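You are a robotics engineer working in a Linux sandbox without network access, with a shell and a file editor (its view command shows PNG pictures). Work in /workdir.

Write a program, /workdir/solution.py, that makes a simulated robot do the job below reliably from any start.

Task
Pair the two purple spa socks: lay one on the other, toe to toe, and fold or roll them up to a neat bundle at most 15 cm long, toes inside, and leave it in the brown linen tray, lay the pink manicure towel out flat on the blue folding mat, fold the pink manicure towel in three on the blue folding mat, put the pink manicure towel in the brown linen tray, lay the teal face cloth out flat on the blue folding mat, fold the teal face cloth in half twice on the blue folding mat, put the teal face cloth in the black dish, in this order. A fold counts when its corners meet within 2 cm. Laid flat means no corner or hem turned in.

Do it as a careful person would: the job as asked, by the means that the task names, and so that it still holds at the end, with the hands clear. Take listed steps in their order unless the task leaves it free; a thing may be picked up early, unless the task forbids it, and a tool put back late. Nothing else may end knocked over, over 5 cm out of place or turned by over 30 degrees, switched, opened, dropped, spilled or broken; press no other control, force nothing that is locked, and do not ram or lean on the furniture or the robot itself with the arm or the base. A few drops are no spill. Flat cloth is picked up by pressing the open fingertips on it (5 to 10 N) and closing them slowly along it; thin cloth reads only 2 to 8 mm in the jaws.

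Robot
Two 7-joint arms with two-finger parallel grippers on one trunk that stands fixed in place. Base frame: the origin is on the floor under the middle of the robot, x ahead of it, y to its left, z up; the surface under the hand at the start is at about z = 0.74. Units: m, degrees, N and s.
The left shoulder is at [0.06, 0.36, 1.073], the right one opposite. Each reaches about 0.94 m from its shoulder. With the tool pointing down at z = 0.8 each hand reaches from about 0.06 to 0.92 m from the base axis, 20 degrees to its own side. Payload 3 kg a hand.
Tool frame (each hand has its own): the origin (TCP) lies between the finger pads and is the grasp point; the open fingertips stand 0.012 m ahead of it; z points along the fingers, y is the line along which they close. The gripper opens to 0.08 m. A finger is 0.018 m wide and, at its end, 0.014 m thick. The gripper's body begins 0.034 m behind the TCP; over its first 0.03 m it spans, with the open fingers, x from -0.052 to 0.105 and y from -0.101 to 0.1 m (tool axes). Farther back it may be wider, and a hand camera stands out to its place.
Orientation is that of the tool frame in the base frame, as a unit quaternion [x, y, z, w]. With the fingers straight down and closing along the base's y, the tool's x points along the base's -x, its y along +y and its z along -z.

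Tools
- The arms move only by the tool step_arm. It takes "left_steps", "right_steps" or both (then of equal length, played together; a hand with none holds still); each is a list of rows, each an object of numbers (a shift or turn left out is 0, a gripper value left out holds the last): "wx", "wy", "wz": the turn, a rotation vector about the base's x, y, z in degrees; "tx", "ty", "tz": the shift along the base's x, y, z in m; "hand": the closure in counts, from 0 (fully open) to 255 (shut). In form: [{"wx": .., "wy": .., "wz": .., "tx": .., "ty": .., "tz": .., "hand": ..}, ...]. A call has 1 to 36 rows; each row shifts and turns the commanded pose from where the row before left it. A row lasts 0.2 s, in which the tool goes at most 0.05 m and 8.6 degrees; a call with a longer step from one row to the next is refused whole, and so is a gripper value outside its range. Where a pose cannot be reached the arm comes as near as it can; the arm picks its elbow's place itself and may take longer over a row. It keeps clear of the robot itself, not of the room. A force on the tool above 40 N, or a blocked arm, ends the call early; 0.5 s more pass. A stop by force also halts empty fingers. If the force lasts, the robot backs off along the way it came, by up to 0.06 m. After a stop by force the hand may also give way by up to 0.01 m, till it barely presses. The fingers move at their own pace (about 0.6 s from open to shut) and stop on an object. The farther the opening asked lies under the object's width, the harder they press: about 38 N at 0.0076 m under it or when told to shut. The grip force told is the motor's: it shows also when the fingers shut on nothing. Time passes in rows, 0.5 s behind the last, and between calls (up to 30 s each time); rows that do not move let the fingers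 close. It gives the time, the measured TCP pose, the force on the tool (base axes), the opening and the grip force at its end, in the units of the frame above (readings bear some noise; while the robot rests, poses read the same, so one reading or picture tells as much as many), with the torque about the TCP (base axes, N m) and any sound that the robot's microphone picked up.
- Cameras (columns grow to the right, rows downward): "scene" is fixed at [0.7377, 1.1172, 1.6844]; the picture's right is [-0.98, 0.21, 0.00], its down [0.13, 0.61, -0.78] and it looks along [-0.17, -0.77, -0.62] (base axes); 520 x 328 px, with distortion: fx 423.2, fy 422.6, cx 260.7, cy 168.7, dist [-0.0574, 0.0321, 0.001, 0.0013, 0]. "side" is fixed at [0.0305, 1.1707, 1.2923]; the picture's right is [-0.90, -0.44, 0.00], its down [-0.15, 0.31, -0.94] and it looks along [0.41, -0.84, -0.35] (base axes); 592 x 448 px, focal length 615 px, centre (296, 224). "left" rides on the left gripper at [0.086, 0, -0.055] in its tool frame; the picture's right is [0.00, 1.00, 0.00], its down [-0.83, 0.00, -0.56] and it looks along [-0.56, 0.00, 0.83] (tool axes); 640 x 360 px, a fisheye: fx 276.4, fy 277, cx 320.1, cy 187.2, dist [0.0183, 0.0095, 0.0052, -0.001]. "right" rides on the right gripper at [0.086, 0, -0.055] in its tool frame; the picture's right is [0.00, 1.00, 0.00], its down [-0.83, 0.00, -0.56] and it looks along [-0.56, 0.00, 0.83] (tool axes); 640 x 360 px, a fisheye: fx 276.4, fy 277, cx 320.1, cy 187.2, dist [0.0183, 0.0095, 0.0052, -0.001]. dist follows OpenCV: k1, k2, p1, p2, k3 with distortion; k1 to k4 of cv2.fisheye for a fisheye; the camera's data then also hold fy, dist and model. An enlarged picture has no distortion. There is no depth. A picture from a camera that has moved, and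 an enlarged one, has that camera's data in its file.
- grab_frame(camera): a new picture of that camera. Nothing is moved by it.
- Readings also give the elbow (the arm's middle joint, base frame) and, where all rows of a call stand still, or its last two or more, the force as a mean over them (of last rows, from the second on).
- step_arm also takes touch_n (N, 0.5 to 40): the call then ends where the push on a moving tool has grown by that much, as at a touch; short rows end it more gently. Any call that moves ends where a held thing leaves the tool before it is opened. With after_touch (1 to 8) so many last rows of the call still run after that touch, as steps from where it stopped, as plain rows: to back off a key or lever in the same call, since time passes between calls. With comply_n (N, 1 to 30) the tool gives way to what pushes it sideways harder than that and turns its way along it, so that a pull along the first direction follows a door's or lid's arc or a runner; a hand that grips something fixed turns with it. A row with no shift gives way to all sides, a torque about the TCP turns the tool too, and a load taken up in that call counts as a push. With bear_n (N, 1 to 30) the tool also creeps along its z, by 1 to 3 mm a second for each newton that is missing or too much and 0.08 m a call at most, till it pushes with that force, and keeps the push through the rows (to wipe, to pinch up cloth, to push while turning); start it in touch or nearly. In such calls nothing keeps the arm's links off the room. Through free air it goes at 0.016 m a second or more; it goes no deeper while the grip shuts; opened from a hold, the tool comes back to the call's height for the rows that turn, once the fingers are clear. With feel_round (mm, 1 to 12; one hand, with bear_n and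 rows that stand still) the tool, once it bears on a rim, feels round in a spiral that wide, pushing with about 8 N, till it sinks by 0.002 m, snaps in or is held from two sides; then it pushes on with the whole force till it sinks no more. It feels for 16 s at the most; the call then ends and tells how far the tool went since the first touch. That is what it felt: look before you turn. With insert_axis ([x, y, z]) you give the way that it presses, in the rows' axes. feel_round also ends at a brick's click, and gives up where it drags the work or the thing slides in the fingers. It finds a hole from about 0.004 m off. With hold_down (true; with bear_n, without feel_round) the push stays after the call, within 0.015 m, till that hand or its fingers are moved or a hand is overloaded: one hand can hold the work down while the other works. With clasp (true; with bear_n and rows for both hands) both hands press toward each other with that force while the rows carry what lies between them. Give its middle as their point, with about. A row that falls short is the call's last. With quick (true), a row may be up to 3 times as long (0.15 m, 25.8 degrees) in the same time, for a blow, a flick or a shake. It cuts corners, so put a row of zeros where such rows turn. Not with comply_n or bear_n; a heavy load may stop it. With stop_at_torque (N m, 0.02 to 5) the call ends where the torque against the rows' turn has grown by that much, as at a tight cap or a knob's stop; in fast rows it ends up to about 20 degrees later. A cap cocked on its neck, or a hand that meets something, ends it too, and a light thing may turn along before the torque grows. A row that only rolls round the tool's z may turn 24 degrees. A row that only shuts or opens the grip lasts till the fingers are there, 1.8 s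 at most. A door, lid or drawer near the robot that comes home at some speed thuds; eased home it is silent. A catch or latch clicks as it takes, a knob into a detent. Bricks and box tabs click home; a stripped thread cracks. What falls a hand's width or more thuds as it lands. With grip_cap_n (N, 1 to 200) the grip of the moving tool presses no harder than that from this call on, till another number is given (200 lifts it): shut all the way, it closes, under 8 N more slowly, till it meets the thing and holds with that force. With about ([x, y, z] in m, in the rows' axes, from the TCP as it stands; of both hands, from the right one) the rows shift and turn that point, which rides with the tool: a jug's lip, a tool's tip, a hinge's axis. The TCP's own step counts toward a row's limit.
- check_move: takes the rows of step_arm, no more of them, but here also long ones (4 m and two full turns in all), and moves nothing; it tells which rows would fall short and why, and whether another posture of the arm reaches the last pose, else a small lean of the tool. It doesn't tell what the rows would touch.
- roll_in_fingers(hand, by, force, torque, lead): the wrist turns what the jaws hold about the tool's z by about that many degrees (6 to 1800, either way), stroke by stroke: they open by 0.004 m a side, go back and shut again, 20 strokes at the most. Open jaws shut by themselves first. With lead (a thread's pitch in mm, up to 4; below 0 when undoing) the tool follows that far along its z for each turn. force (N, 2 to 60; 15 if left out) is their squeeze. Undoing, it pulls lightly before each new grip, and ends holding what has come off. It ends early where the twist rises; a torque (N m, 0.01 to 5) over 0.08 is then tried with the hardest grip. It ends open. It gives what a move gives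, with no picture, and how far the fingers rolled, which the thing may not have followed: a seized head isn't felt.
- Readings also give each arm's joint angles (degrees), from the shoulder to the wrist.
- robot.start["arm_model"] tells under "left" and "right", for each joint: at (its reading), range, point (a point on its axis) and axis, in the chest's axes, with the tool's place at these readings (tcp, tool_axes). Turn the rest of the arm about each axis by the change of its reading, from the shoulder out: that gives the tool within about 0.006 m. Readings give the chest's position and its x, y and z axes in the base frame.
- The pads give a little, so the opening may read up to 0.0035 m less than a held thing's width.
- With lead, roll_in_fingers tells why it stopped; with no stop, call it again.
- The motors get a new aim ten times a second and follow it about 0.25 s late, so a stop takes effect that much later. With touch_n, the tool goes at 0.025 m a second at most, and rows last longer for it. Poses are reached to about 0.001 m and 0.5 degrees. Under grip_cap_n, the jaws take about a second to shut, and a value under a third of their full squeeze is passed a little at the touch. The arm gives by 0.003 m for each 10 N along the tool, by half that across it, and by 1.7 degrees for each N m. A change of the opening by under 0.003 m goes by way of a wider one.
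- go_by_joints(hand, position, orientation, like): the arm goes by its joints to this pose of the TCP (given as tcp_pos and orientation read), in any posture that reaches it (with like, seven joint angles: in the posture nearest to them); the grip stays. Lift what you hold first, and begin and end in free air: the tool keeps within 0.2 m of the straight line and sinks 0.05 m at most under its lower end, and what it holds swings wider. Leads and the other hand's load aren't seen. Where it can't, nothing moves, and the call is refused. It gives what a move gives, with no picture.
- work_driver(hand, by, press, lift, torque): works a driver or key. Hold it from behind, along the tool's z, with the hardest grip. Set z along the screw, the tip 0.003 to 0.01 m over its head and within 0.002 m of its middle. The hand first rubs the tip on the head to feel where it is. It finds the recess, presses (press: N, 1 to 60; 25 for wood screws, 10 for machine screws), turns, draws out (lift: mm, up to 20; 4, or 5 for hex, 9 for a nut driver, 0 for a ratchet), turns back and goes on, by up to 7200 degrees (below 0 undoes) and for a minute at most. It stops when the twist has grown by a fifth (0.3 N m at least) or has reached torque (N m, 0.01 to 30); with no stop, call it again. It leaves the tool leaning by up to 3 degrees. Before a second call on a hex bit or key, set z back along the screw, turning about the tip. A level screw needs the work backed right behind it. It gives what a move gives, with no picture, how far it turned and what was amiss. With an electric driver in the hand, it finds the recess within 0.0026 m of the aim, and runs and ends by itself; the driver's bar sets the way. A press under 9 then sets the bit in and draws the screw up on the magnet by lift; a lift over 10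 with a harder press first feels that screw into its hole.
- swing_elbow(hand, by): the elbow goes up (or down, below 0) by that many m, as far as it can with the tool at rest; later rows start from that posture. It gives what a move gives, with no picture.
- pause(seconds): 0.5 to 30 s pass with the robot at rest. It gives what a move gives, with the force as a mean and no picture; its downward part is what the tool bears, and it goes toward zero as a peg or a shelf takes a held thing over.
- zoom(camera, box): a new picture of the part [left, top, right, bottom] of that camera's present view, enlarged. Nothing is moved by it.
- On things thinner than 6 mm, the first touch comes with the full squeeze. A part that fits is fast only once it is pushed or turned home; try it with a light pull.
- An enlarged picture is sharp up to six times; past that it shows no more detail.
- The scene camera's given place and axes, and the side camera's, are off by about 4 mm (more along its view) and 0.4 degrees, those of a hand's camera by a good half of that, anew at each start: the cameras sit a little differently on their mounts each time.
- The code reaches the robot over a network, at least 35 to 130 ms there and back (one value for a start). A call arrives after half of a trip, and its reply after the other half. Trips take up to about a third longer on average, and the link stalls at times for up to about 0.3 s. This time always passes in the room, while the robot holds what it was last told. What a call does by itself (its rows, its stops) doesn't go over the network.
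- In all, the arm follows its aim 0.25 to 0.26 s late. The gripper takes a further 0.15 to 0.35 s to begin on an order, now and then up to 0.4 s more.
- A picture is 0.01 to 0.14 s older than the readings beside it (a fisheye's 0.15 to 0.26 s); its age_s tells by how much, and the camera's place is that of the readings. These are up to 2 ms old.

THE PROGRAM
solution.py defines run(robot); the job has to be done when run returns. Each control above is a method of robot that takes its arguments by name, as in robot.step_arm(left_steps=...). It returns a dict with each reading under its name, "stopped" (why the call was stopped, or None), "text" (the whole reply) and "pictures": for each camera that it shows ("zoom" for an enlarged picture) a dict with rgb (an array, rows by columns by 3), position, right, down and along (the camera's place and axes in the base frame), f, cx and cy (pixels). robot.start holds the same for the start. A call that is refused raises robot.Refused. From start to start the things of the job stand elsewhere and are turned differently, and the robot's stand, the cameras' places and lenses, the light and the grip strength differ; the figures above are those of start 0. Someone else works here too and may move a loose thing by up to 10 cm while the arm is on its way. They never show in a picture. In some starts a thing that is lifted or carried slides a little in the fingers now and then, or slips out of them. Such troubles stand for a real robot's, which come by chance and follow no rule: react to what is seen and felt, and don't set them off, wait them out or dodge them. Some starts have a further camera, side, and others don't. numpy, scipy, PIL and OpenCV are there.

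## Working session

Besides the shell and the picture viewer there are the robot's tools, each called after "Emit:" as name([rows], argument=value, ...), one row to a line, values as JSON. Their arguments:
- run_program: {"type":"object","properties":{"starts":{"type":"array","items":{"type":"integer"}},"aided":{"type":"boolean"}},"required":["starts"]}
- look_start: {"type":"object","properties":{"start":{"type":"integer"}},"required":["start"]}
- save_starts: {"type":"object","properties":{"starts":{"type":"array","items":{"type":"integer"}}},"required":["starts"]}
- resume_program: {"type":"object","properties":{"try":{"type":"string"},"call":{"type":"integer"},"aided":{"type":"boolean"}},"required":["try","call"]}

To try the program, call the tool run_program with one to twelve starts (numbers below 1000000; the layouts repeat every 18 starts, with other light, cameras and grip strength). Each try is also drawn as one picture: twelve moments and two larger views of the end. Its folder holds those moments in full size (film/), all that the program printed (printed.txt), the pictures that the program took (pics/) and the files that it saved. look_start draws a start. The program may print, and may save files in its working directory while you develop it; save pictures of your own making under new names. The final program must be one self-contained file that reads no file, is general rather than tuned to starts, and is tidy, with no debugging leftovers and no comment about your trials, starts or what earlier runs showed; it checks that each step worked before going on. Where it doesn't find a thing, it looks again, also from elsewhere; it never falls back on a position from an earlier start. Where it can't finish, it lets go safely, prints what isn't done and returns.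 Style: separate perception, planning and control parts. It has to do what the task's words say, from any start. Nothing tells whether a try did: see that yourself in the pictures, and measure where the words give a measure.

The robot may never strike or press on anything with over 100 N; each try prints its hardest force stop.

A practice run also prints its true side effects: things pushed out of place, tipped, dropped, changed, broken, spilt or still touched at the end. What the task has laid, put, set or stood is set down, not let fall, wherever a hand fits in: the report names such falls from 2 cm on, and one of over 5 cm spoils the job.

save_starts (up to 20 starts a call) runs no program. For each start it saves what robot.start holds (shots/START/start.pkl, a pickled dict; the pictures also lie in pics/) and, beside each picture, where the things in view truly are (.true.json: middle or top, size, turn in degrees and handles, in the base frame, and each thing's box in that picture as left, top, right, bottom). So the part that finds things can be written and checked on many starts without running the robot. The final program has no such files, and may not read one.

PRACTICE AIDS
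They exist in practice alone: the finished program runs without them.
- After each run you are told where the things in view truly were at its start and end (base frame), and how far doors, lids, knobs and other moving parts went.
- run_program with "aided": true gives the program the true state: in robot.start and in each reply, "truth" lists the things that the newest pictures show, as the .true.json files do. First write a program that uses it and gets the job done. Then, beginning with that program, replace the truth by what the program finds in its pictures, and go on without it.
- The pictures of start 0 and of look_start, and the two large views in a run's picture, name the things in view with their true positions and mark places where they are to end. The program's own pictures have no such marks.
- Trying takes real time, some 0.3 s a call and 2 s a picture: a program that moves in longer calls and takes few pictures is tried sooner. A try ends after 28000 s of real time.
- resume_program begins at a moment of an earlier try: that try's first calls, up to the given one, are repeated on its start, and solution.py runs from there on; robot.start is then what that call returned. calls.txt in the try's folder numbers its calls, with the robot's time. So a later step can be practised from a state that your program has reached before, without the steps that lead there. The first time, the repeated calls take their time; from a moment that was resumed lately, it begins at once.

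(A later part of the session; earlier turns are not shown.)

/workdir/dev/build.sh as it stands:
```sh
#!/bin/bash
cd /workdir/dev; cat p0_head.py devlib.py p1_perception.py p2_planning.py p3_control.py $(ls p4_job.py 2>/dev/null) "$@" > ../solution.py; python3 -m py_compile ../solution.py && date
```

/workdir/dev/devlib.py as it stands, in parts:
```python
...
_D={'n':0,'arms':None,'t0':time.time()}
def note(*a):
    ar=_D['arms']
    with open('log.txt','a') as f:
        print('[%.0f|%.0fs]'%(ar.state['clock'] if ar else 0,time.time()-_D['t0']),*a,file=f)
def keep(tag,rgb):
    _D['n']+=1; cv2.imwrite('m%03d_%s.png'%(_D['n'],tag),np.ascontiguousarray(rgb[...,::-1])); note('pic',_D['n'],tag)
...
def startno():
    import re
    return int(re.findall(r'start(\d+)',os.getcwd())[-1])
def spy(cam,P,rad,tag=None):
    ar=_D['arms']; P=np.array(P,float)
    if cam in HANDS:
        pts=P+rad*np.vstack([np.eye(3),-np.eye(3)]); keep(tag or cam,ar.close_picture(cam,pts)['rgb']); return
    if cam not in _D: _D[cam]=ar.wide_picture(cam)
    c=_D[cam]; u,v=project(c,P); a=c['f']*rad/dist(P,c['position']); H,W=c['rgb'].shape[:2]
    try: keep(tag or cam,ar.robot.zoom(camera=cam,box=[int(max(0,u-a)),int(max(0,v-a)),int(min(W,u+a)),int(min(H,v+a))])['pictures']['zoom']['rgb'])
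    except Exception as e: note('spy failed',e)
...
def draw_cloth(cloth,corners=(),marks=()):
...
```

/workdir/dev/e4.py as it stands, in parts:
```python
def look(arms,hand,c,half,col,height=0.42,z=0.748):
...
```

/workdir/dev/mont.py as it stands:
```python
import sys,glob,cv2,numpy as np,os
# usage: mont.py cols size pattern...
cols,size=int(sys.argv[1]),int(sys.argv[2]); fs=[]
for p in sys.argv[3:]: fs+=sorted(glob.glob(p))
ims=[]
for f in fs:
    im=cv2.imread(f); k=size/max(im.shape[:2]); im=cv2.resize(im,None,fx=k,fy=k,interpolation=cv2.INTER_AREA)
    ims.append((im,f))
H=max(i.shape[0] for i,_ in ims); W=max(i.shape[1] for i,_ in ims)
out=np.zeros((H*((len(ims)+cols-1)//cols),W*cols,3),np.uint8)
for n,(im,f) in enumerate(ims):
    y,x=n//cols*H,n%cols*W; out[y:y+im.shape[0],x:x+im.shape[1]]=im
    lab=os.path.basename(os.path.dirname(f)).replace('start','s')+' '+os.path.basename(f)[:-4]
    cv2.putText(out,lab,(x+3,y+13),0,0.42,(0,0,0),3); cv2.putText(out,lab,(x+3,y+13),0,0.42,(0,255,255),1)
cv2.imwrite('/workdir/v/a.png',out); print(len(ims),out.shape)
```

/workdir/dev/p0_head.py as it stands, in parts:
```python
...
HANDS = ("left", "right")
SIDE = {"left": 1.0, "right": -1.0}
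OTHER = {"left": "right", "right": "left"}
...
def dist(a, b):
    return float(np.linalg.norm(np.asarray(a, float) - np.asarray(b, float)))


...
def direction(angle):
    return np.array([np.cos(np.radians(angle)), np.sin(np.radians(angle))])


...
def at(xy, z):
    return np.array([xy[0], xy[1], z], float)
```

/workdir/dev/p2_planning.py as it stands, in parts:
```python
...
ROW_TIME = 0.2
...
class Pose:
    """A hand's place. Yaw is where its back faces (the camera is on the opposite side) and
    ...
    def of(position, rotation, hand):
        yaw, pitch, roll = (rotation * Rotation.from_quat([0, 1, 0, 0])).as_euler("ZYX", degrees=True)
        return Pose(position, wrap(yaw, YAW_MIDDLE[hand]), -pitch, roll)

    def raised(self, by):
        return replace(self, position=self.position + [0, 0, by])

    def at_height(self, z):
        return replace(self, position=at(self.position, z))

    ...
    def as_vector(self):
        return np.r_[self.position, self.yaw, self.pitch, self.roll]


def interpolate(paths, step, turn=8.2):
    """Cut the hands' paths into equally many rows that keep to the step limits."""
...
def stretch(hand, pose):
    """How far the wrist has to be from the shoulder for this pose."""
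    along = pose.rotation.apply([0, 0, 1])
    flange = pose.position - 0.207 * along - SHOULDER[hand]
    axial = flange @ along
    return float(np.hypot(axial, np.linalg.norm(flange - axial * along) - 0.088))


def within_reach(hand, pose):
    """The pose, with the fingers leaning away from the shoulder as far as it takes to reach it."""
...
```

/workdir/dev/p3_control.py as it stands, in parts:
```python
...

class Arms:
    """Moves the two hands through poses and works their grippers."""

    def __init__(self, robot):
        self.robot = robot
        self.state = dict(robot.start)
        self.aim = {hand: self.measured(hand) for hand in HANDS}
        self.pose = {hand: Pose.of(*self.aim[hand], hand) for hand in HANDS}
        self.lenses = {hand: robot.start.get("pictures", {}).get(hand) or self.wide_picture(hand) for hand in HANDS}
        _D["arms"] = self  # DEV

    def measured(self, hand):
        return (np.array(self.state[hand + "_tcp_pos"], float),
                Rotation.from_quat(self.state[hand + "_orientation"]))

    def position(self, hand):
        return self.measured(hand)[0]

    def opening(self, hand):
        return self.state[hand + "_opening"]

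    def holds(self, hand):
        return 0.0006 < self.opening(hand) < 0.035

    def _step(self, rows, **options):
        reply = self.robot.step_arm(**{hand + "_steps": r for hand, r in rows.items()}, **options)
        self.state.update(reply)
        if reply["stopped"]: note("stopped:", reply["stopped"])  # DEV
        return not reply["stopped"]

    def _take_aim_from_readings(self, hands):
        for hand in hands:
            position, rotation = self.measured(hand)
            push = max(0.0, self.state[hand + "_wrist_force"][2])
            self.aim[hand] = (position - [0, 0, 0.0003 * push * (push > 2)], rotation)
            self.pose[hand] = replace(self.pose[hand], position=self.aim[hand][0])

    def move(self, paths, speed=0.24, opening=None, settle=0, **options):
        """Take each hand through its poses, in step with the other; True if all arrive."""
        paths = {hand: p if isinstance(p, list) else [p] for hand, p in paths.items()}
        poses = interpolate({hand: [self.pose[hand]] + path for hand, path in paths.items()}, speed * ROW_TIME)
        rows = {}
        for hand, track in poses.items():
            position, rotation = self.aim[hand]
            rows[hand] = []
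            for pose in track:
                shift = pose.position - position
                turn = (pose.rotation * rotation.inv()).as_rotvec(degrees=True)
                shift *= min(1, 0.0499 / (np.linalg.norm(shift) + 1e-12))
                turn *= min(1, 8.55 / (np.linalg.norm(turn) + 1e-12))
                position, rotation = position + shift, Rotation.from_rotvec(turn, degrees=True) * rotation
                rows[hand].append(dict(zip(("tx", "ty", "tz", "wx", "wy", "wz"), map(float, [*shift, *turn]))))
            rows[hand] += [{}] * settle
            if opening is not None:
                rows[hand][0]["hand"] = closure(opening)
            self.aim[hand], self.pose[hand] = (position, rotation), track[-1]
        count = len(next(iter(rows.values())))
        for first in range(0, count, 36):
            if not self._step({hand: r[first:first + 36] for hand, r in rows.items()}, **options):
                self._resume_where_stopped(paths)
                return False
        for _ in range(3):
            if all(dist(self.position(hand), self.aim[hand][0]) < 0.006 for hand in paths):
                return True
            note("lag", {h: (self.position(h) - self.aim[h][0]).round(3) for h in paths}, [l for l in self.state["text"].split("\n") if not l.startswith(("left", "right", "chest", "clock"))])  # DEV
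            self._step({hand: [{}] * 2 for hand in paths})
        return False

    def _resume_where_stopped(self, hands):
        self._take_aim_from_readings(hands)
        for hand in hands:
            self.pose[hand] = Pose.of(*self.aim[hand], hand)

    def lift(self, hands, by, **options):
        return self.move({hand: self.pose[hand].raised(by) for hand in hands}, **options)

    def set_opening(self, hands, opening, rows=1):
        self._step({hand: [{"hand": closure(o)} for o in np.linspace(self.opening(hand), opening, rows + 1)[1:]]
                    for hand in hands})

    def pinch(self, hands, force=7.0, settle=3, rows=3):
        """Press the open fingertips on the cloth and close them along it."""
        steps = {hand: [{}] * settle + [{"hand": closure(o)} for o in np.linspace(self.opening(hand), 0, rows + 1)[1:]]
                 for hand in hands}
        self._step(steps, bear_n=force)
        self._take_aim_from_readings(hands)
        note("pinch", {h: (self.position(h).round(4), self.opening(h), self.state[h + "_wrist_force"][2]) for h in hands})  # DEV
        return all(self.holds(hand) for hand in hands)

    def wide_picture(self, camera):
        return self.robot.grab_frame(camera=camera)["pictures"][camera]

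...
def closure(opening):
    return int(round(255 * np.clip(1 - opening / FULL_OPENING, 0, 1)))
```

View /workdir/v/a.png

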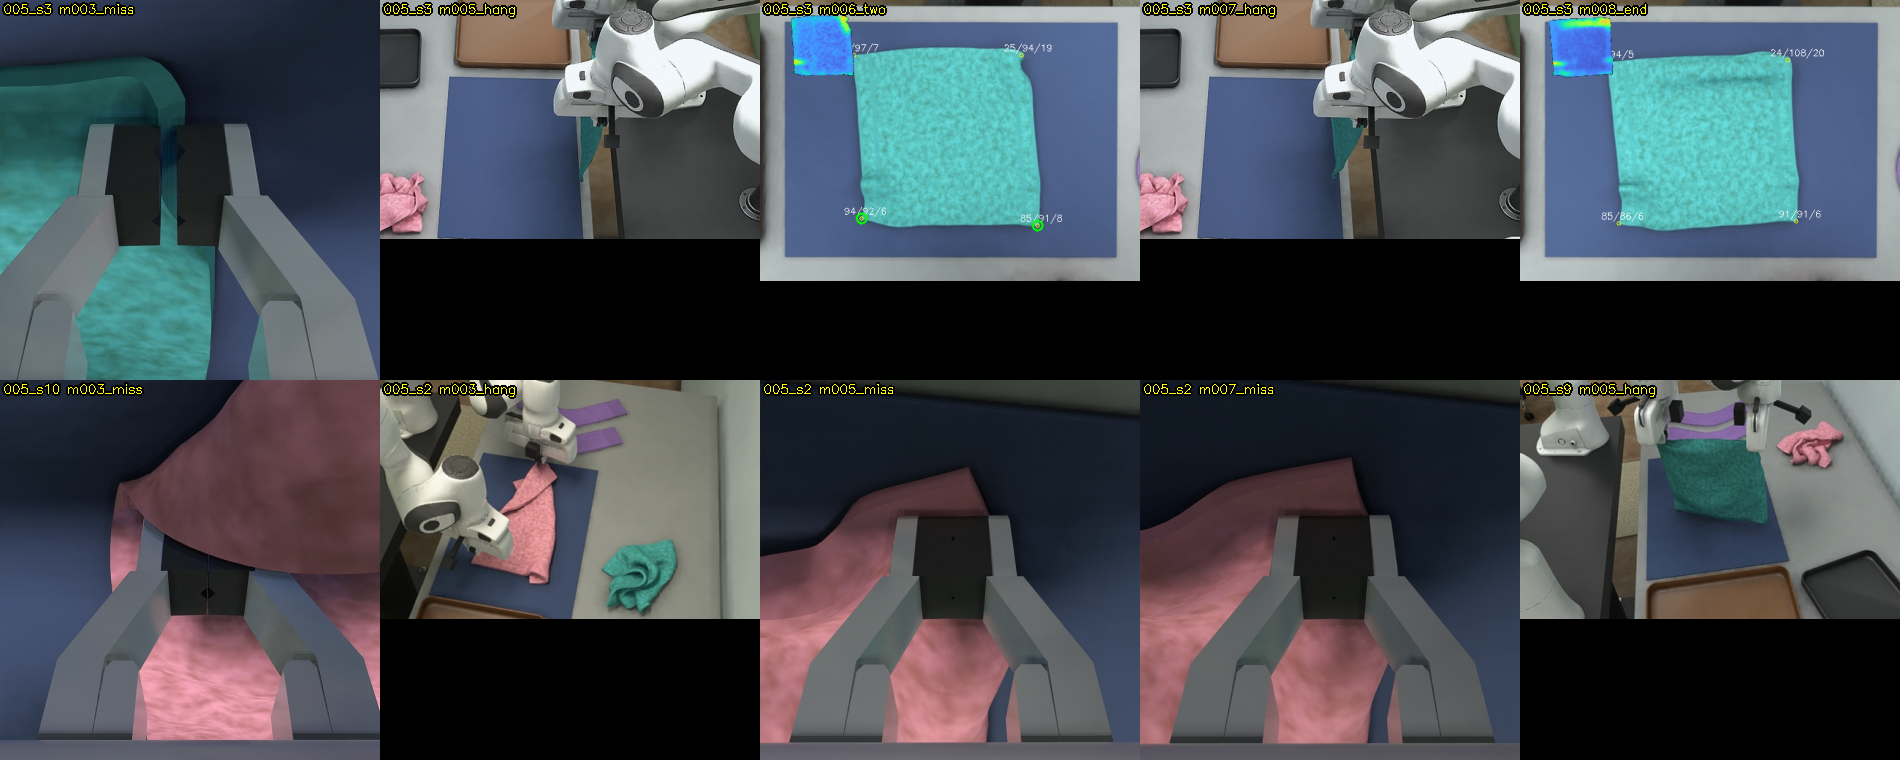

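```bash
cd /workdir/dev && python3 - <<'EOF'
s=open('p3_control.py').read()
a=s.index("class Arms:"); b=s.index("    def wide_picture")
s=s[:a]+'''class Arms:
    """Moves the two hands through poses and works their grippers."""

    def __init__(self, robot):
        self.robot = robot
        self.state = dict(robot.start)
        self.lenses = {hand: robot.start.get("pictures", {}).get(hand) or self.wide_picture(hand) for hand in HANDS}
        _D["arms"] = self  # DEV

    def position(self, hand):
        return np.array(self.state[hand + "_tcp_pos"], float)

    def rotation(self, hand):
        return Rotation.from_quat(self.state[hand + "_orientation"])

    def opening(self, hand):
        return self.state[hand + "_opening"]

    def push(self, hand):
        return self.state[hand + "_wrist_force"][2]

    def holds(self, hand):
        return 0.0009 < self.opening(hand) < 0.04

    def pose(self, hand):
        """The pose that the arm is told to hold: where it is, less what it gives under a push."""
        give = 0.0003 * self.push(hand) if self.push(hand) > 2.5 else 0.0
        return Pose.of(self.position(hand) - [0, 0, give], self.rotation(hand), hand)

    def _step(self, rows, **options):
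        reply = self.robot.step_arm(**{hand + "_steps": r for hand, r in rows.items()}, **options)
        self.state.update(reply)
        if reply["stopped"]: note("stopped:", reply["stopped"][:110])  # DEV
        return not reply["stopped"]

    def move(self, paths, speed=0.24, opening=None, settle=0, **options):
        """Take each hand through its poses, in step with the other; True if all arrive."""
        paths = {hand: [self.pose(hand)] + (p if isinstance(p, list) else [p]) for hand, p in paths.items()}
        rows = {hand: rows_along([paths[hand][0]] + track) + [{}] * settle
                for hand, track in interpolate(paths, speed * ROW_TIME).items()}
        if opening is not None:
            for hand in rows:
                rows[hand][0]["hand"] = closure(opening)
        for first in range(0, len(next(iter(rows.values()))), MOST_ROWS):
            if not self._step({hand: r[first:first + MOST_ROWS] for hand, r in rows.items()}, **options):
                return False

        def arrived():
            return all(dist(self.position(hand), path[-1].position) < 0.008 for hand, path in paths.items())

        if not arrived():
            self._step({hand: [{}] * 2 for hand in paths})
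            note("lag", {h: (self.position(h) - p[-1].position).round(3) for h, p in paths.items()}, {h: (p[-1].as_vector().round(2), round(stretch(h, p[-1]), 3)) for h, p in paths.items()})  # DEV
        return arrived()

    def lift(self, hands, by, **options):
        return self.move({hand: self.pose(hand).raised(by) for hand in hands}, **options)

    def _jaw_rows(self, hand, opening, rows):
        return [{"hand": closure(o)} for o in np.linspace(self.opening(hand), opening, rows + 1)[1:]]

    def set_opening(self, hands, opening, rows=1, **options):
        self._step({hand: self._jaw_rows(hand, opening, rows) for hand in hands}, **options)

    def press(self, hands, force):
        """Creep down till the fingertips bear on what lies under them."""
        for _ in range(4):
            self._step({hand: [{}] * 3 for hand in hands}, bear_n=force)
            if all(self.push(hand) > 0.6 * force for hand in hands):
                return True
        return False

    def pinch(self, hands, force=7.0, rows=4):
        """Press the open fingertips on the cloth and close them along it."""
        self.press(hands, force)
        before = {h: (float(self.position(h)[2]), self.push(h)) for h in hands}  # DEV
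        self.set_opening(hands, 0.0, rows, bear_n=force)
        note("pinch", {h: (before[h], float(self.position(h)[2]), self.opening(h), self.push(h)) for h in hands})  # DEV
        return all(self.holds(hand) for hand in hands)

'''+s[b:]
s=s.replace("position, rotation = self.measured(hand)\n","position, rotation = self.position(hand), self.rotation(hand)\n")
s+='''def rows_along(poses):
    """The shifts and turns that lead from each pose to the next."""
    rows = []
    for before, after in zip(poses, poses[1:]):
        step = np.r_[after.position - before.position, (after.rotation * before.rotation.inv()).as_rotvec(degrees=True)]
        step[3:] *= min(1.0, 8.55 / (np.linalg.norm(step[3:]) + 1e-9))
        rows.append(dict(zip(("tx", "ty", "tz", "wx", "wy", "wz"), map(float, step))))
    return rows


'''
s=s.replace("class Arms:","MOST_ROWS = 36\n\n\nclass Arms:")
open('p3_control.py','w').write(s)
EOF
cat >> devlib.py <<'EOF'
def ticket():
    import fcntl
    with open('/workdir/dev/ticket','r+') as f:
        fcntl.flock(f,fcntl.LOCK_EX); n=int(f.read() or 0); f.seek(0); f.write(str(n+1)); return n
EOF
echo -n 0 > ticket
sed -n '/^def look/,/^def hang_lay/p' e4.py | head -n -1 > elook.py
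cat > e5.py <<'EOF'
def run(robot):
    arms=Arms(robot); n=ticket(); note('ticket',n,time.time()%10000)
    mat=np.array([0.43,-0.13])
    # (width, mid inset from hem, roll to outer finger, along hem?) for left, right ; force, rows
    S=[[((0.05,0.035,0,0),(0.03,0.025,0,0),7,4),((0.04,0.014,7,0),(0.03,0.010,9,0),7,4),((0.04,0.015,0,1),(0.03,0.015,0,1),7,4)],
       [((0.05,0.035,0,0),(0.03,0.025,0,0),11,4),((0.04,0.014,7,0),(0.03,0.010,9,0),11,4),((0.04,0.014,0,0),(0.03,0.015,0,1),11,4)],
       [((0.05,0.035,0,0),(0.03,0.025,0,0),5,10),((0.04,0.014,0,0),(0.03,0.010,9,0),5,10),((0.04,0.015,0,1),(0.03,0.015,0,1),5,10)]][n%3]
    cl=look(arms,'right',mat,(0.17,0.2),'teal'); sh=cl.shape
    for k,(l,r,f,rows) in enumerate(S):
        P={}; x=sh.centre[0]+(-0.08,0,0.08)[k]
        for h,(w,mid,roll,al) in zip(HANDS,(l,r)):
            o=sh.outline[np.abs(sh.outline[:,0]-x)<0.002]; y=(o[:,1]*SIDE[h]).max()*SIDE[h]
            P[h]=Pose(np.array([x,y-mid*SIDE[h],0.768]),-90*SIDE[h] if al else 0,0,-roll*SIDE[h])
            if not al: P[h]=replace(P[h],yaw=0)
        for h,v in zip(HANDS,(l,r)):
            arms.move({h:[P[h].at_height(0.85),P[h]],OTHER[h]:Pose(np.array([0.43,-0.13-0.35*SIDE[h],0.9]))},opening=v[0])
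            arms.pinch([h],f,rows); arms.lift([h],0.04)
            note('RESULT',v,f,rows,arms.opening(h))
            spy(h,arms.position(h)-[0,0,0.01],0.035,'w%d_m%d_r%d_a%d_f%d_n%d'%(v[0]*1000,v[1]*1000,v[2],v[3],f,rows))
            arms.lift([h],-0.036); arms.set_opening([h],v[0]+0.005); arms.lift([h],0.08)
    cl=look(arms,'right',mat,(0.17,0.2),'teal'); keep('end',draw_cloth(cl))
EOF
./build.sh elook.py e5.py; tail -2 ../runs/005_start3/calls.txt
```

```text
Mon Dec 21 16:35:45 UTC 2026
45 116.2 s step_arm
46 116.4 s zoom
```

Emit:
resume_program(try="005_start3", call=46)

```text
start 3: the program ran to its end; ended at 201 s after 64 calls; force stops 3, the hardest at 51 N; side effects: none; picture: runs/006_start3/film.png
truly, at the start (base frame, m): brown linen tray top [0.425, -0.545, 0.744], turned -90.0 degrees; purple spa sock middle [0.471, 0.344, 0.743]; purple spa sock middle [0.469, 0.219, 0.743]; pink manicure towel middle [0.711, 0.044, 0.763]; blue folding mat top [0.43, -0.13, 0.743], turned -90.0 degrees; teal face cloth middle [0.718, -0.185, 0.757]; black dish top [0.782, -0.42, 0.744], turned 93.0 degrees; brown linen tray middle [0.425, -0.545, 0.755], turned -90.0 degrees; black dish middle [0.782, -0.42, 0.752], turned 93.0 degrees
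truly, at the end (base frame, m): brown linen tray top [0.425, -0.545, 0.744], turned -90.0 degrees; purple spa sock middle [0.471, 0.344, 0.743]; purple spa sock middle [0.469, 0.219, 0.743]; pink manicure towel middle [0.711, 0.044, 0.763]; blue folding mat top [0.43, -0.13, 0.743], turned -90.0 degrees; teal face cloth middle [0.406, -0.151, 0.749]; black dish top [0.782, -0.42, 0.744], turned 93.0 degrees
```

Emit:
resume_program(try="005_start3", call=46)

```text
start 3: the program ran to its end; ended at 192 s after 62 calls; force stops 1, the hardest at 40 N; side effects: none; picture: runs/007_start3/film.png
truly, at the start (base frame, m): brown linen tray top [0.425, -0.545, 0.744], turned -90.0 degrees; purple spa sock middle [0.471, 0.344, 0.743]; purple spa sock middle [0.469, 0.219, 0.743]; pink manicure towel middle [0.711, 0.044, 0.763]; blue folding mat top [0.43, -0.13, 0.743], turned -90.0 degrees; teal face cloth middle [0.718, -0.185, 0.757]; black dish top [0.782, -0.42, 0.744], turned 93.0 degrees; brown linen tray middle [0.425, -0.545, 0.755], turned -90.0 degrees; black dish middle [0.782, -0.42, 0.752], turned 93.0 degrees
truly, at the end (base frame, m): brown linen tray top [0.425, -0.545, 0.744], turned -90.0 degrees; purple spa sock middle [0.471, 0.344, 0.743]; purple spa sock middle [0.469, 0.219, 0.743]; pink manicure towel middle [0.711, 0.044, 0.763]; blue folding mat top [0.43, -0.13, 0.743], turned -90.0 degrees; teal face cloth middle [0.41, -0.153, 0.75]; black dish top [0.782, -0.42, 0.744], turned 93.0 degrees
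```

```bash
cd /workdir; ls runs | tail -3; grep -h -v "pic" runs/00[67]*/log.txt | sed 's/array//g' | cut -c1-170; python3 dev/mont.py 7 270 'runs/00[67]*/m*.png'
```

```text
005_start9
006_start3
007_start3
[103|215s] ticket 0 1266.5288586616516
[119|247s] pinch {'left': ((0.7583, 5.9), 0.7582, 0.0064, 6.9)}
[120|251s] RESULT (0.05, 0.035, 0, 0) 7 4 0.0064
[133|289s] pinch {'right': ((0.7602, 6.5), 0.7606, 0.0074, 7.5)}
[134|293s] RESULT (0.03, 0.025, 0, 0) 7 4 0.0073
[147|328s] pinch {'left': ((0.7591, 6.9), 0.7579, 0.003, 8.2)}
[148|331s] RESULT (0.04, 0.014, 7, 0) 7 4 0.0029
[159|364s] pinch {'right': ((0.7597, 9.7), 0.7579, 0.003, 6.9)}
[160|367s] RESULT (0.03, 0.01, 9, 0) 7 4 0.0029
[176|414s] pinch {'left': ((0.7589, 7.6), 0.7592, 0.0016, 6.7)}
[178|418s] stopped: stopped in row 1 (left hand): the held thing left the tool; the commanded pose is now the measured one
[178|418s] RESULT (0.04, 0.015, 0, 1) 7 4 0.0007
[179|423s] stopped: stopped in row 1 (left hand): the force on the tool passed its limit at 51 N (the readings are from after the 
[191|448s] pinch {'right': ((0.7584, 8.1), 0.7586, 0.0001, 2.9)}
[191|451s] RESULT (0.03, 0.015, 0, 1) 7 4 0.0001
[103|6s] ticket 1 1577.6365242004395
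[117|41s] pinch {'left': ((0.7587, 11.2), 0.7589, 0.0068, 10.9)}
[118|45s] RESULT (0.05, 0.035, 0, 0) 11 4 0.0062
[132|92s] pinch {'right': ((0.759, 9.6), 0.7591, 0.0064, 12.4)}
[133|96s] RESULT (0.03, 0.025, 0, 0) 11 4 0.0058
[143|127s] pinch {'left': ((0.7592, 7.4), 0.7579, 0.0028, 10.5)}
[144|131s] RESULT (0.04, 0.014, 7, 0) 11 4 0.003
[156|170s] pinch {'right': ((0.7599, 7.9), 0.7583, 0.0002, 9.2)}
[157|173s] RESULT (0.03, 0.01, 9, 0) 11 4 0.0002
[169|210s] pinch {'left': ((0.7581, 10.8), 0.7583, 0.0046, 11.6)}
[170|214s] RESULT (0.04, 0.014, 0, 0) 11 4 0.0045
[172|221s] stopped: stopped in row 1 (left hand): the force on the tool passed its limit at 40 N (the readings are from after the 
[182|248s] pinch {'right': ((0.7582, 11.6), 0.7584, 0.0, 8.7)}
[183|251s] RESULT (0.03, 0.015, 0, 1) 11 4 0.0
14 (540, 1890, 3)
```

View /workdir/v/a.png

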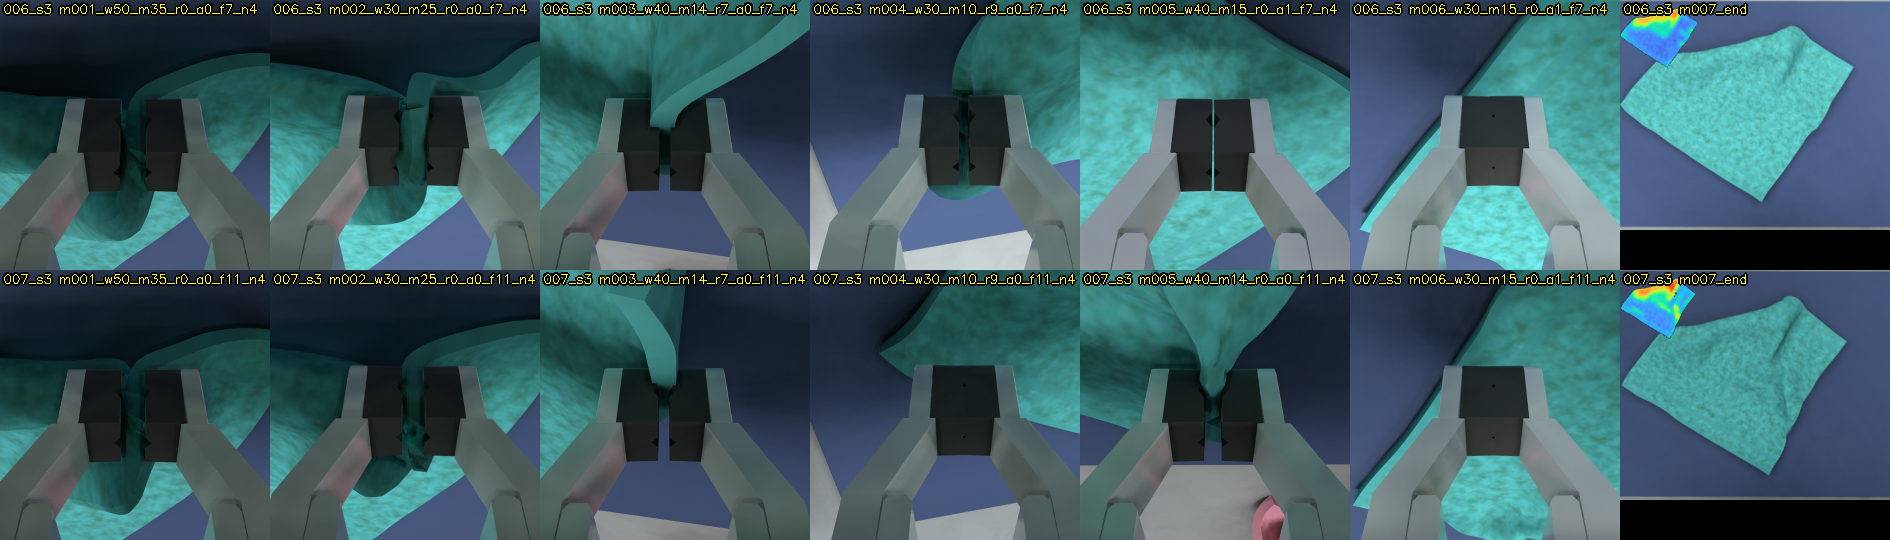

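```bash
cd /workdir/dev && cat > e6.py <<'EOF'
def pair(m,z,s,yaw,lean):
    m=np.array(m)
    return {'left':Pose(at(m-direction(yaw)*s/2,z),yaw,lean),'right':Pose(at(m+direction(yaw)*s/2,z),yaw+180,lean)}
def run(robot):
    arms=Arms(robot); s=startno()
    yaw,lean,sep,z={0:(0,0,0.21,0.83),1:(0,20,0.21,0.83),2:(0,20,0.21,1.1),3:(-15,20,0.21,0.83),4:(0,25,0.10,0.83),5:(-90,25,0.08,0.83)}[s]
    note(yaw,lean,sep,z)
    arms.move({h:[p] for h,p in pair([0.43,0.1],max(z,0.95),0.3,yaw,lean).items()})
    if s<5:
        for y in (0.2,0.1,0,-0.1,-0.15,-0.2,-0.25):
            P=pair([0.43,y],z,sep,yaw,lean)
            if y==-0.25 and s==0:
                rows={h+'_steps':rows_along([arms.pose(h),P[h]]) for h in HANDS}; note(robot.check_move(**rows))
            note(y,arms.move(P))
            if y==-0.1: spy('scene',[0.43,-0.1,0.95],0.45)
    else:
        for lean,sep in ((0,0.16),(0,0.13),(0,0.11),(15,0.11),(15,0.08),(25,0.08),(25,0.05),(35,0.03)):
            note(lean,sep,arms.move(pair([0.43,0],z,sep,yaw,lean)))
        for y in (-0.2,-0.3,-0.35,-0.4,-0.45):
            note(y,arms.move({h:within_reach(h,p) for h,p in pair([0.43,y],z,0.2,-90,0).items()}))
EOF
./build.sh e6.py
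```

```text
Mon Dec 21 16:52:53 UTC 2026
```

Emit:
run_program(starts=[0,1,2,3,4,5])

```text
start 0: the program ran to its end; ended at 20 s after 16 calls; force stops 0; side effects: none; picture: runs/008_start0/film.png
truly, at the start (base frame, m): brown linen tray top [0.469, -0.494, 0.744], turned 6.0 degrees; purple spa sock middle [0.521, 0.444, 0.743]; purple spa sock middle [0.52, 0.319, 0.743]; pink manicure towel middle [0.761, 0.143, 0.763]; blue folding mat top [0.48, -0.03, 0.743], turned -90.0 degrees; teal face cloth middle [0.805, -0.108, 0.759]; black dish top [0.798, -0.37, 0.744], turned 60.0 degrees; brown linen tray middle [0.469, -0.494, 0.755], turned 6.0 degrees; black dish middle [0.798, -0.37, 0.752], turned 60.0 degrees
truly, at the end (base frame, m): brown linen tray top [0.469, -0.494, 0.744], turned 6.0 degrees; purple spa sock middle [0.521, 0.444, 0.743]; purple spa sock middle [0.52, 0.319, 0.743]; pink manicure towel middle [0.761, 0.143, 0.763]; blue folding mat top [0.48, -0.03, 0.743], turned -90.0 degrees; teal face cloth middle [0.805, -0.108, 0.759]; black dish top [0.798, -0.37, 0.744], turned 60.0 degrees; black dish middle [0.798, -0.37, 0.752], turned 60.0 degrees; brown linen tray middle [0.469, -0.494, 0.755], turned 6.0 degrees

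start 1: the program ran to its end; ended at 17 s after 10 calls; force stops 0; side effects: none; picture: runs/008_start1/film.png
truly, at the start (base frame, m): brown linen tray top [0.425, -0.445, 0.744], turned -90.0 degrees; purple spa sock middle [0.471, 0.444, 0.743]; purple spa sock middle [0.469, 0.319, 0.743]; pink manicure towel middle [0.711, 0.144, 0.763]; blue folding mat top [0.43, -0.03, 0.743], turned -90.0 degrees; teal face cloth middle [0.704, -0.082, 0.758]; black dish top [0.79, -0.332, 0.744], turned 136.0 degrees; black dish middle [0.79, -0.332, 0.752], turned 136.0 degrees; brown linen tray middle [0.425, -0.445, 0.755], turned -90.0 degrees
truly, at the end (base frame, m): brown linen tray top [0.425, -0.445, 0.744], turned -90.0 degrees; purple spa sock middle [0.471, 0.444, 0.743]; purple spa sock middle [0.469, 0.319, 0.743]; pink manicure towel middle [0.711, 0.144, 0.763]; blue folding mat top [0.43, -0.03, 0.743], turned -90.0 degrees; teal face cloth middle [0.704, -0.082, 0.758]; black dish top [0.79, -0.332, 0.744], turned 136.0 degrees; brown linen tray middle [0.425, -0.445, 0.755], turned -90.0 degrees; black dish middle [0.79, -0.332, 0.752], turned 136.0 degrees

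start 2: the program ran to its end; ended at 17 s after 11 calls; force stops 0; side effects: none; picture: runs/008_start2/film.png
truly, at the start (base frame, m): brown linen tray top [0.457, -0.391, 0.744], turned -179.0 degrees; purple spa sock middle [0.521, 0.494, 0.743]; purple spa sock middle [0.519, 0.369, 0.743]; pink manicure towel middle [0.818, 0.236, 0.762]; blue folding mat top [0.48, 0.02, 0.743], turned -90.0 degrees; teal face cloth middle [0.793, -0.073, 0.757]; black dish top [0.815, -0.354, 0.744], turned -90.0 degrees; brown linen tray middle [0.457, -0.391, 0.755], turned -179.0 degrees
truly, at the end (base frame, m): brown linen tray top [0.457, -0.391, 0.744], turned -179.0 degrees; purple spa sock middle [0.521, 0.494, 0.743]; purple spa sock middle [0.519, 0.369, 0.743]; pink manicure towel middle [0.818, 0.236, 0.762]; blue folding mat top [0.48, 0.02, 0.743], turned -90.0 degrees; teal face cloth middle [0.793, -0.073, 0.757]; black dish top [0.815, -0.354, 0.744], turned -90.0 degrees; brown linen tray middle [0.457, -0.391, 0.755], turned -179.0 degrees

start 3: the program ran to its end; ended at 17 s after 11 calls; force stops 0; side effects: none; picture: runs/008_start3/film.png
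truly, at the start (base frame, m): brown linen tray top [0.425, -0.545, 0.744], turned -90.0 degrees; purple spa sock middle [0.471, 0.344, 0.743]; purple spa sock middle [0.469, 0.219, 0.743]; pink manicure towel middle [0.711, 0.044, 0.763]; blue folding mat top [0.43, -0.13, 0.743], turned -90.0 degrees; teal face cloth middle [0.718, -0.185, 0.757]; black dish top [0.782, -0.42, 0.744], turned 93.0 degrees; brown linen tray middle [0.425, -0.545, 0.755], turned -90.0 degrees; black dish middle [0.782, -0.42, 0.752], turned 93.0 degrees
truly, at the end (base frame, m): brown linen tray top [0.425, -0.545, 0.744], turned -90.0 degrees; purple spa sock middle [0.471, 0.344, 0.743]; purple spa sock middle [0.469, 0.219, 0.743]; pink manicure towel middle [0.711, 0.044, 0.763]; blue folding mat top [0.43, -0.13, 0.743], turned -90.0 degrees; teal face cloth middle [0.718, -0.185, 0.757]; black dish top [0.782, -0.42, 0.744], turned 93.0 degrees; black dish middle [0.782, -0.42, 0.752], turned 93.0 degrees; brown linen tray middle [0.425, -0.545, 0.755], turned -90.0 degrees

start 4: the program ran to its end; ended at 14 s after 10 calls; force stops 0; side effects: none; picture: runs/008_start4/film.png
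truly, at the start (base frame, m): brown linen tray top [0.425, -0.445, 0.744], turned -90.0 degrees; purple spa sock middle [0.471, 0.444, 0.743]; purple spa sock middle [0.47, 0.319, 0.743]; pink manicure towel middle [0.711, 0.143, 0.763]; blue folding mat top [0.43, -0.03, 0.743], turned -90.0 degrees; teal face cloth middle [0.725, -0.109, 0.759]; black dish top [0.751, -0.37, 0.744], turned -158.0 degrees; brown linen tray middle [0.425, -0.445, 0.755], turned -90.0 degrees
truly, at the end (base frame, m): brown linen tray top [0.425, -0.445, 0.744], turned -90.0 degrees; purple spa sock middle [0.471, 0.444, 0.743]; purple spa sock middle [0.47, 0.319, 0.743]; pink manicure towel middle [0.711, 0.143, 0.763]; blue folding mat top [0.43, -0.03, 0.743], turned -90.0 degrees; teal face cloth middle [0.725, -0.109, 0.759]; black dish top [0.751, -0.37, 0.744], turned -158.0 degrees; brown linen tray middle [0.425, -0.445, 0.755], turned -90.0 degrees; black dish middle [0.751, -0.37, 0.752], turned -158.0 degrees

start 5: the program ran to its end; ended at 18 s after 14 calls; force stops 0; side effects: none; picture: runs/008_start5/film.png
truly, at the start (base frame, m): brown linen tray top [0.425, -0.445, 0.744], turned -90.0 degrees; purple spa sock middle [0.471, 0.444, 0.743]; purple spa sock middle [0.469, 0.319, 0.743]; pink manicure towel middle [0.711, 0.144, 0.763]; blue folding mat top [0.43, -0.03, 0.743], turned -90.0 degrees; teal face cloth middle [0.73, -0.114, 0.758]; black dish top [0.754, -0.412, 0.744], turned -109.0 degrees; brown linen tray middle [0.425, -0.445, 0.755], turned -90.0 degrees
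truly, at the end (base frame, m): brown linen tray top [0.425, -0.445, 0.744], turned -90.0 degrees; purple spa sock middle [0.471, 0.444, 0.743]; purple spa sock middle [0.469, 0.319, 0.743]; pink manicure towel middle [0.711, 0.144, 0.763]; blue folding mat top [0.43, -0.03, 0.743], turned -90.0 degrees; teal face cloth middle [0.73, -0.114, 0.758]; black dish top [0.754, -0.412, 0.744], turned -109.0 degrees; brown linen tray middle [0.425, -0.445, 0.755], turned -90.0 degrees; black dish middle [0.754, -0.412, 0.752], turned -109.0 degrees
```

```bash
cd /workdir; for f in runs/008*/log.txt; do grep -v "pic" $f | sed 's/array//g; s/^\[[0-9|s]*\] //; s/} {.*/}/' | cut -c1-900 | tr '\n' ';'; echo; done; python3 dev/mont.py 5 300 'runs/008*/m*.png'
```

```text
0 0 0.21 0.83;0.2 True;0.1 True;lag {'left': ([ 0.001,  0.013, -0.001]), 'right': ([-0.001, -0.001, -0.   ])};0 False;lag {'left': ([ 0.001,  0.088, -0.001]), 'right': ([-0.001,  0.067, -0.   ])};-0.1 False;lag {'left': ([ 0.   ,  0.116, -0.001]), 'right': ([-0.002,  0.078,  0.   ])};-0.15 False;lag {'left': ([-0.001,  0.135, -0.001]), 'right': ([-0.001,  0.097, -0.001])};-0.2 False;lag {'left': ([-0.001,  0.157, -0.001]), 'right': ([-0.001,  0.107, -0.002])};-0.25 False;
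0 20 0.21 0.83;0.2 True;0.1 True;0 True;-0.1 True;-0.15 True;-0.2 True;-0.25 True;
0 20 0.21 1.1;lag {'left': ([-0.015, -0.035,  0.   ]), 'right': ([ 0.024, -0.056,  0.001])};0.2 False;0.1 True;0 True;-0.1 True;-0.15 True;-0.2 True;-0.25 True;
-15 20 0.21 0.83;lag {'left': ([-0.037, -0.078,  0.105]), 'right': ([ 0.032, -0.084,  0.09 ])};0.2 False;0.1 True;0 True;-0.1 True;-0.15 True;-0.2 True;-0.25 True;
0 25 0.1 0.83;0.2 True;0.1 True;0 True;-0.1 True;-0.15 True;-0.2 True;-0.25 True;
-90 25 0.08 0.83;0 0.16 True;0 0.13 True;0 0.11 True;15 0.11 True;15 0.08 True;25 0.08 True;25 0.05 True;35 0.03 True;-0.2 True;-0.3 True;-0.35 True;-0.4 True;-0.45 True;
5 (189, 1500, 3)
```

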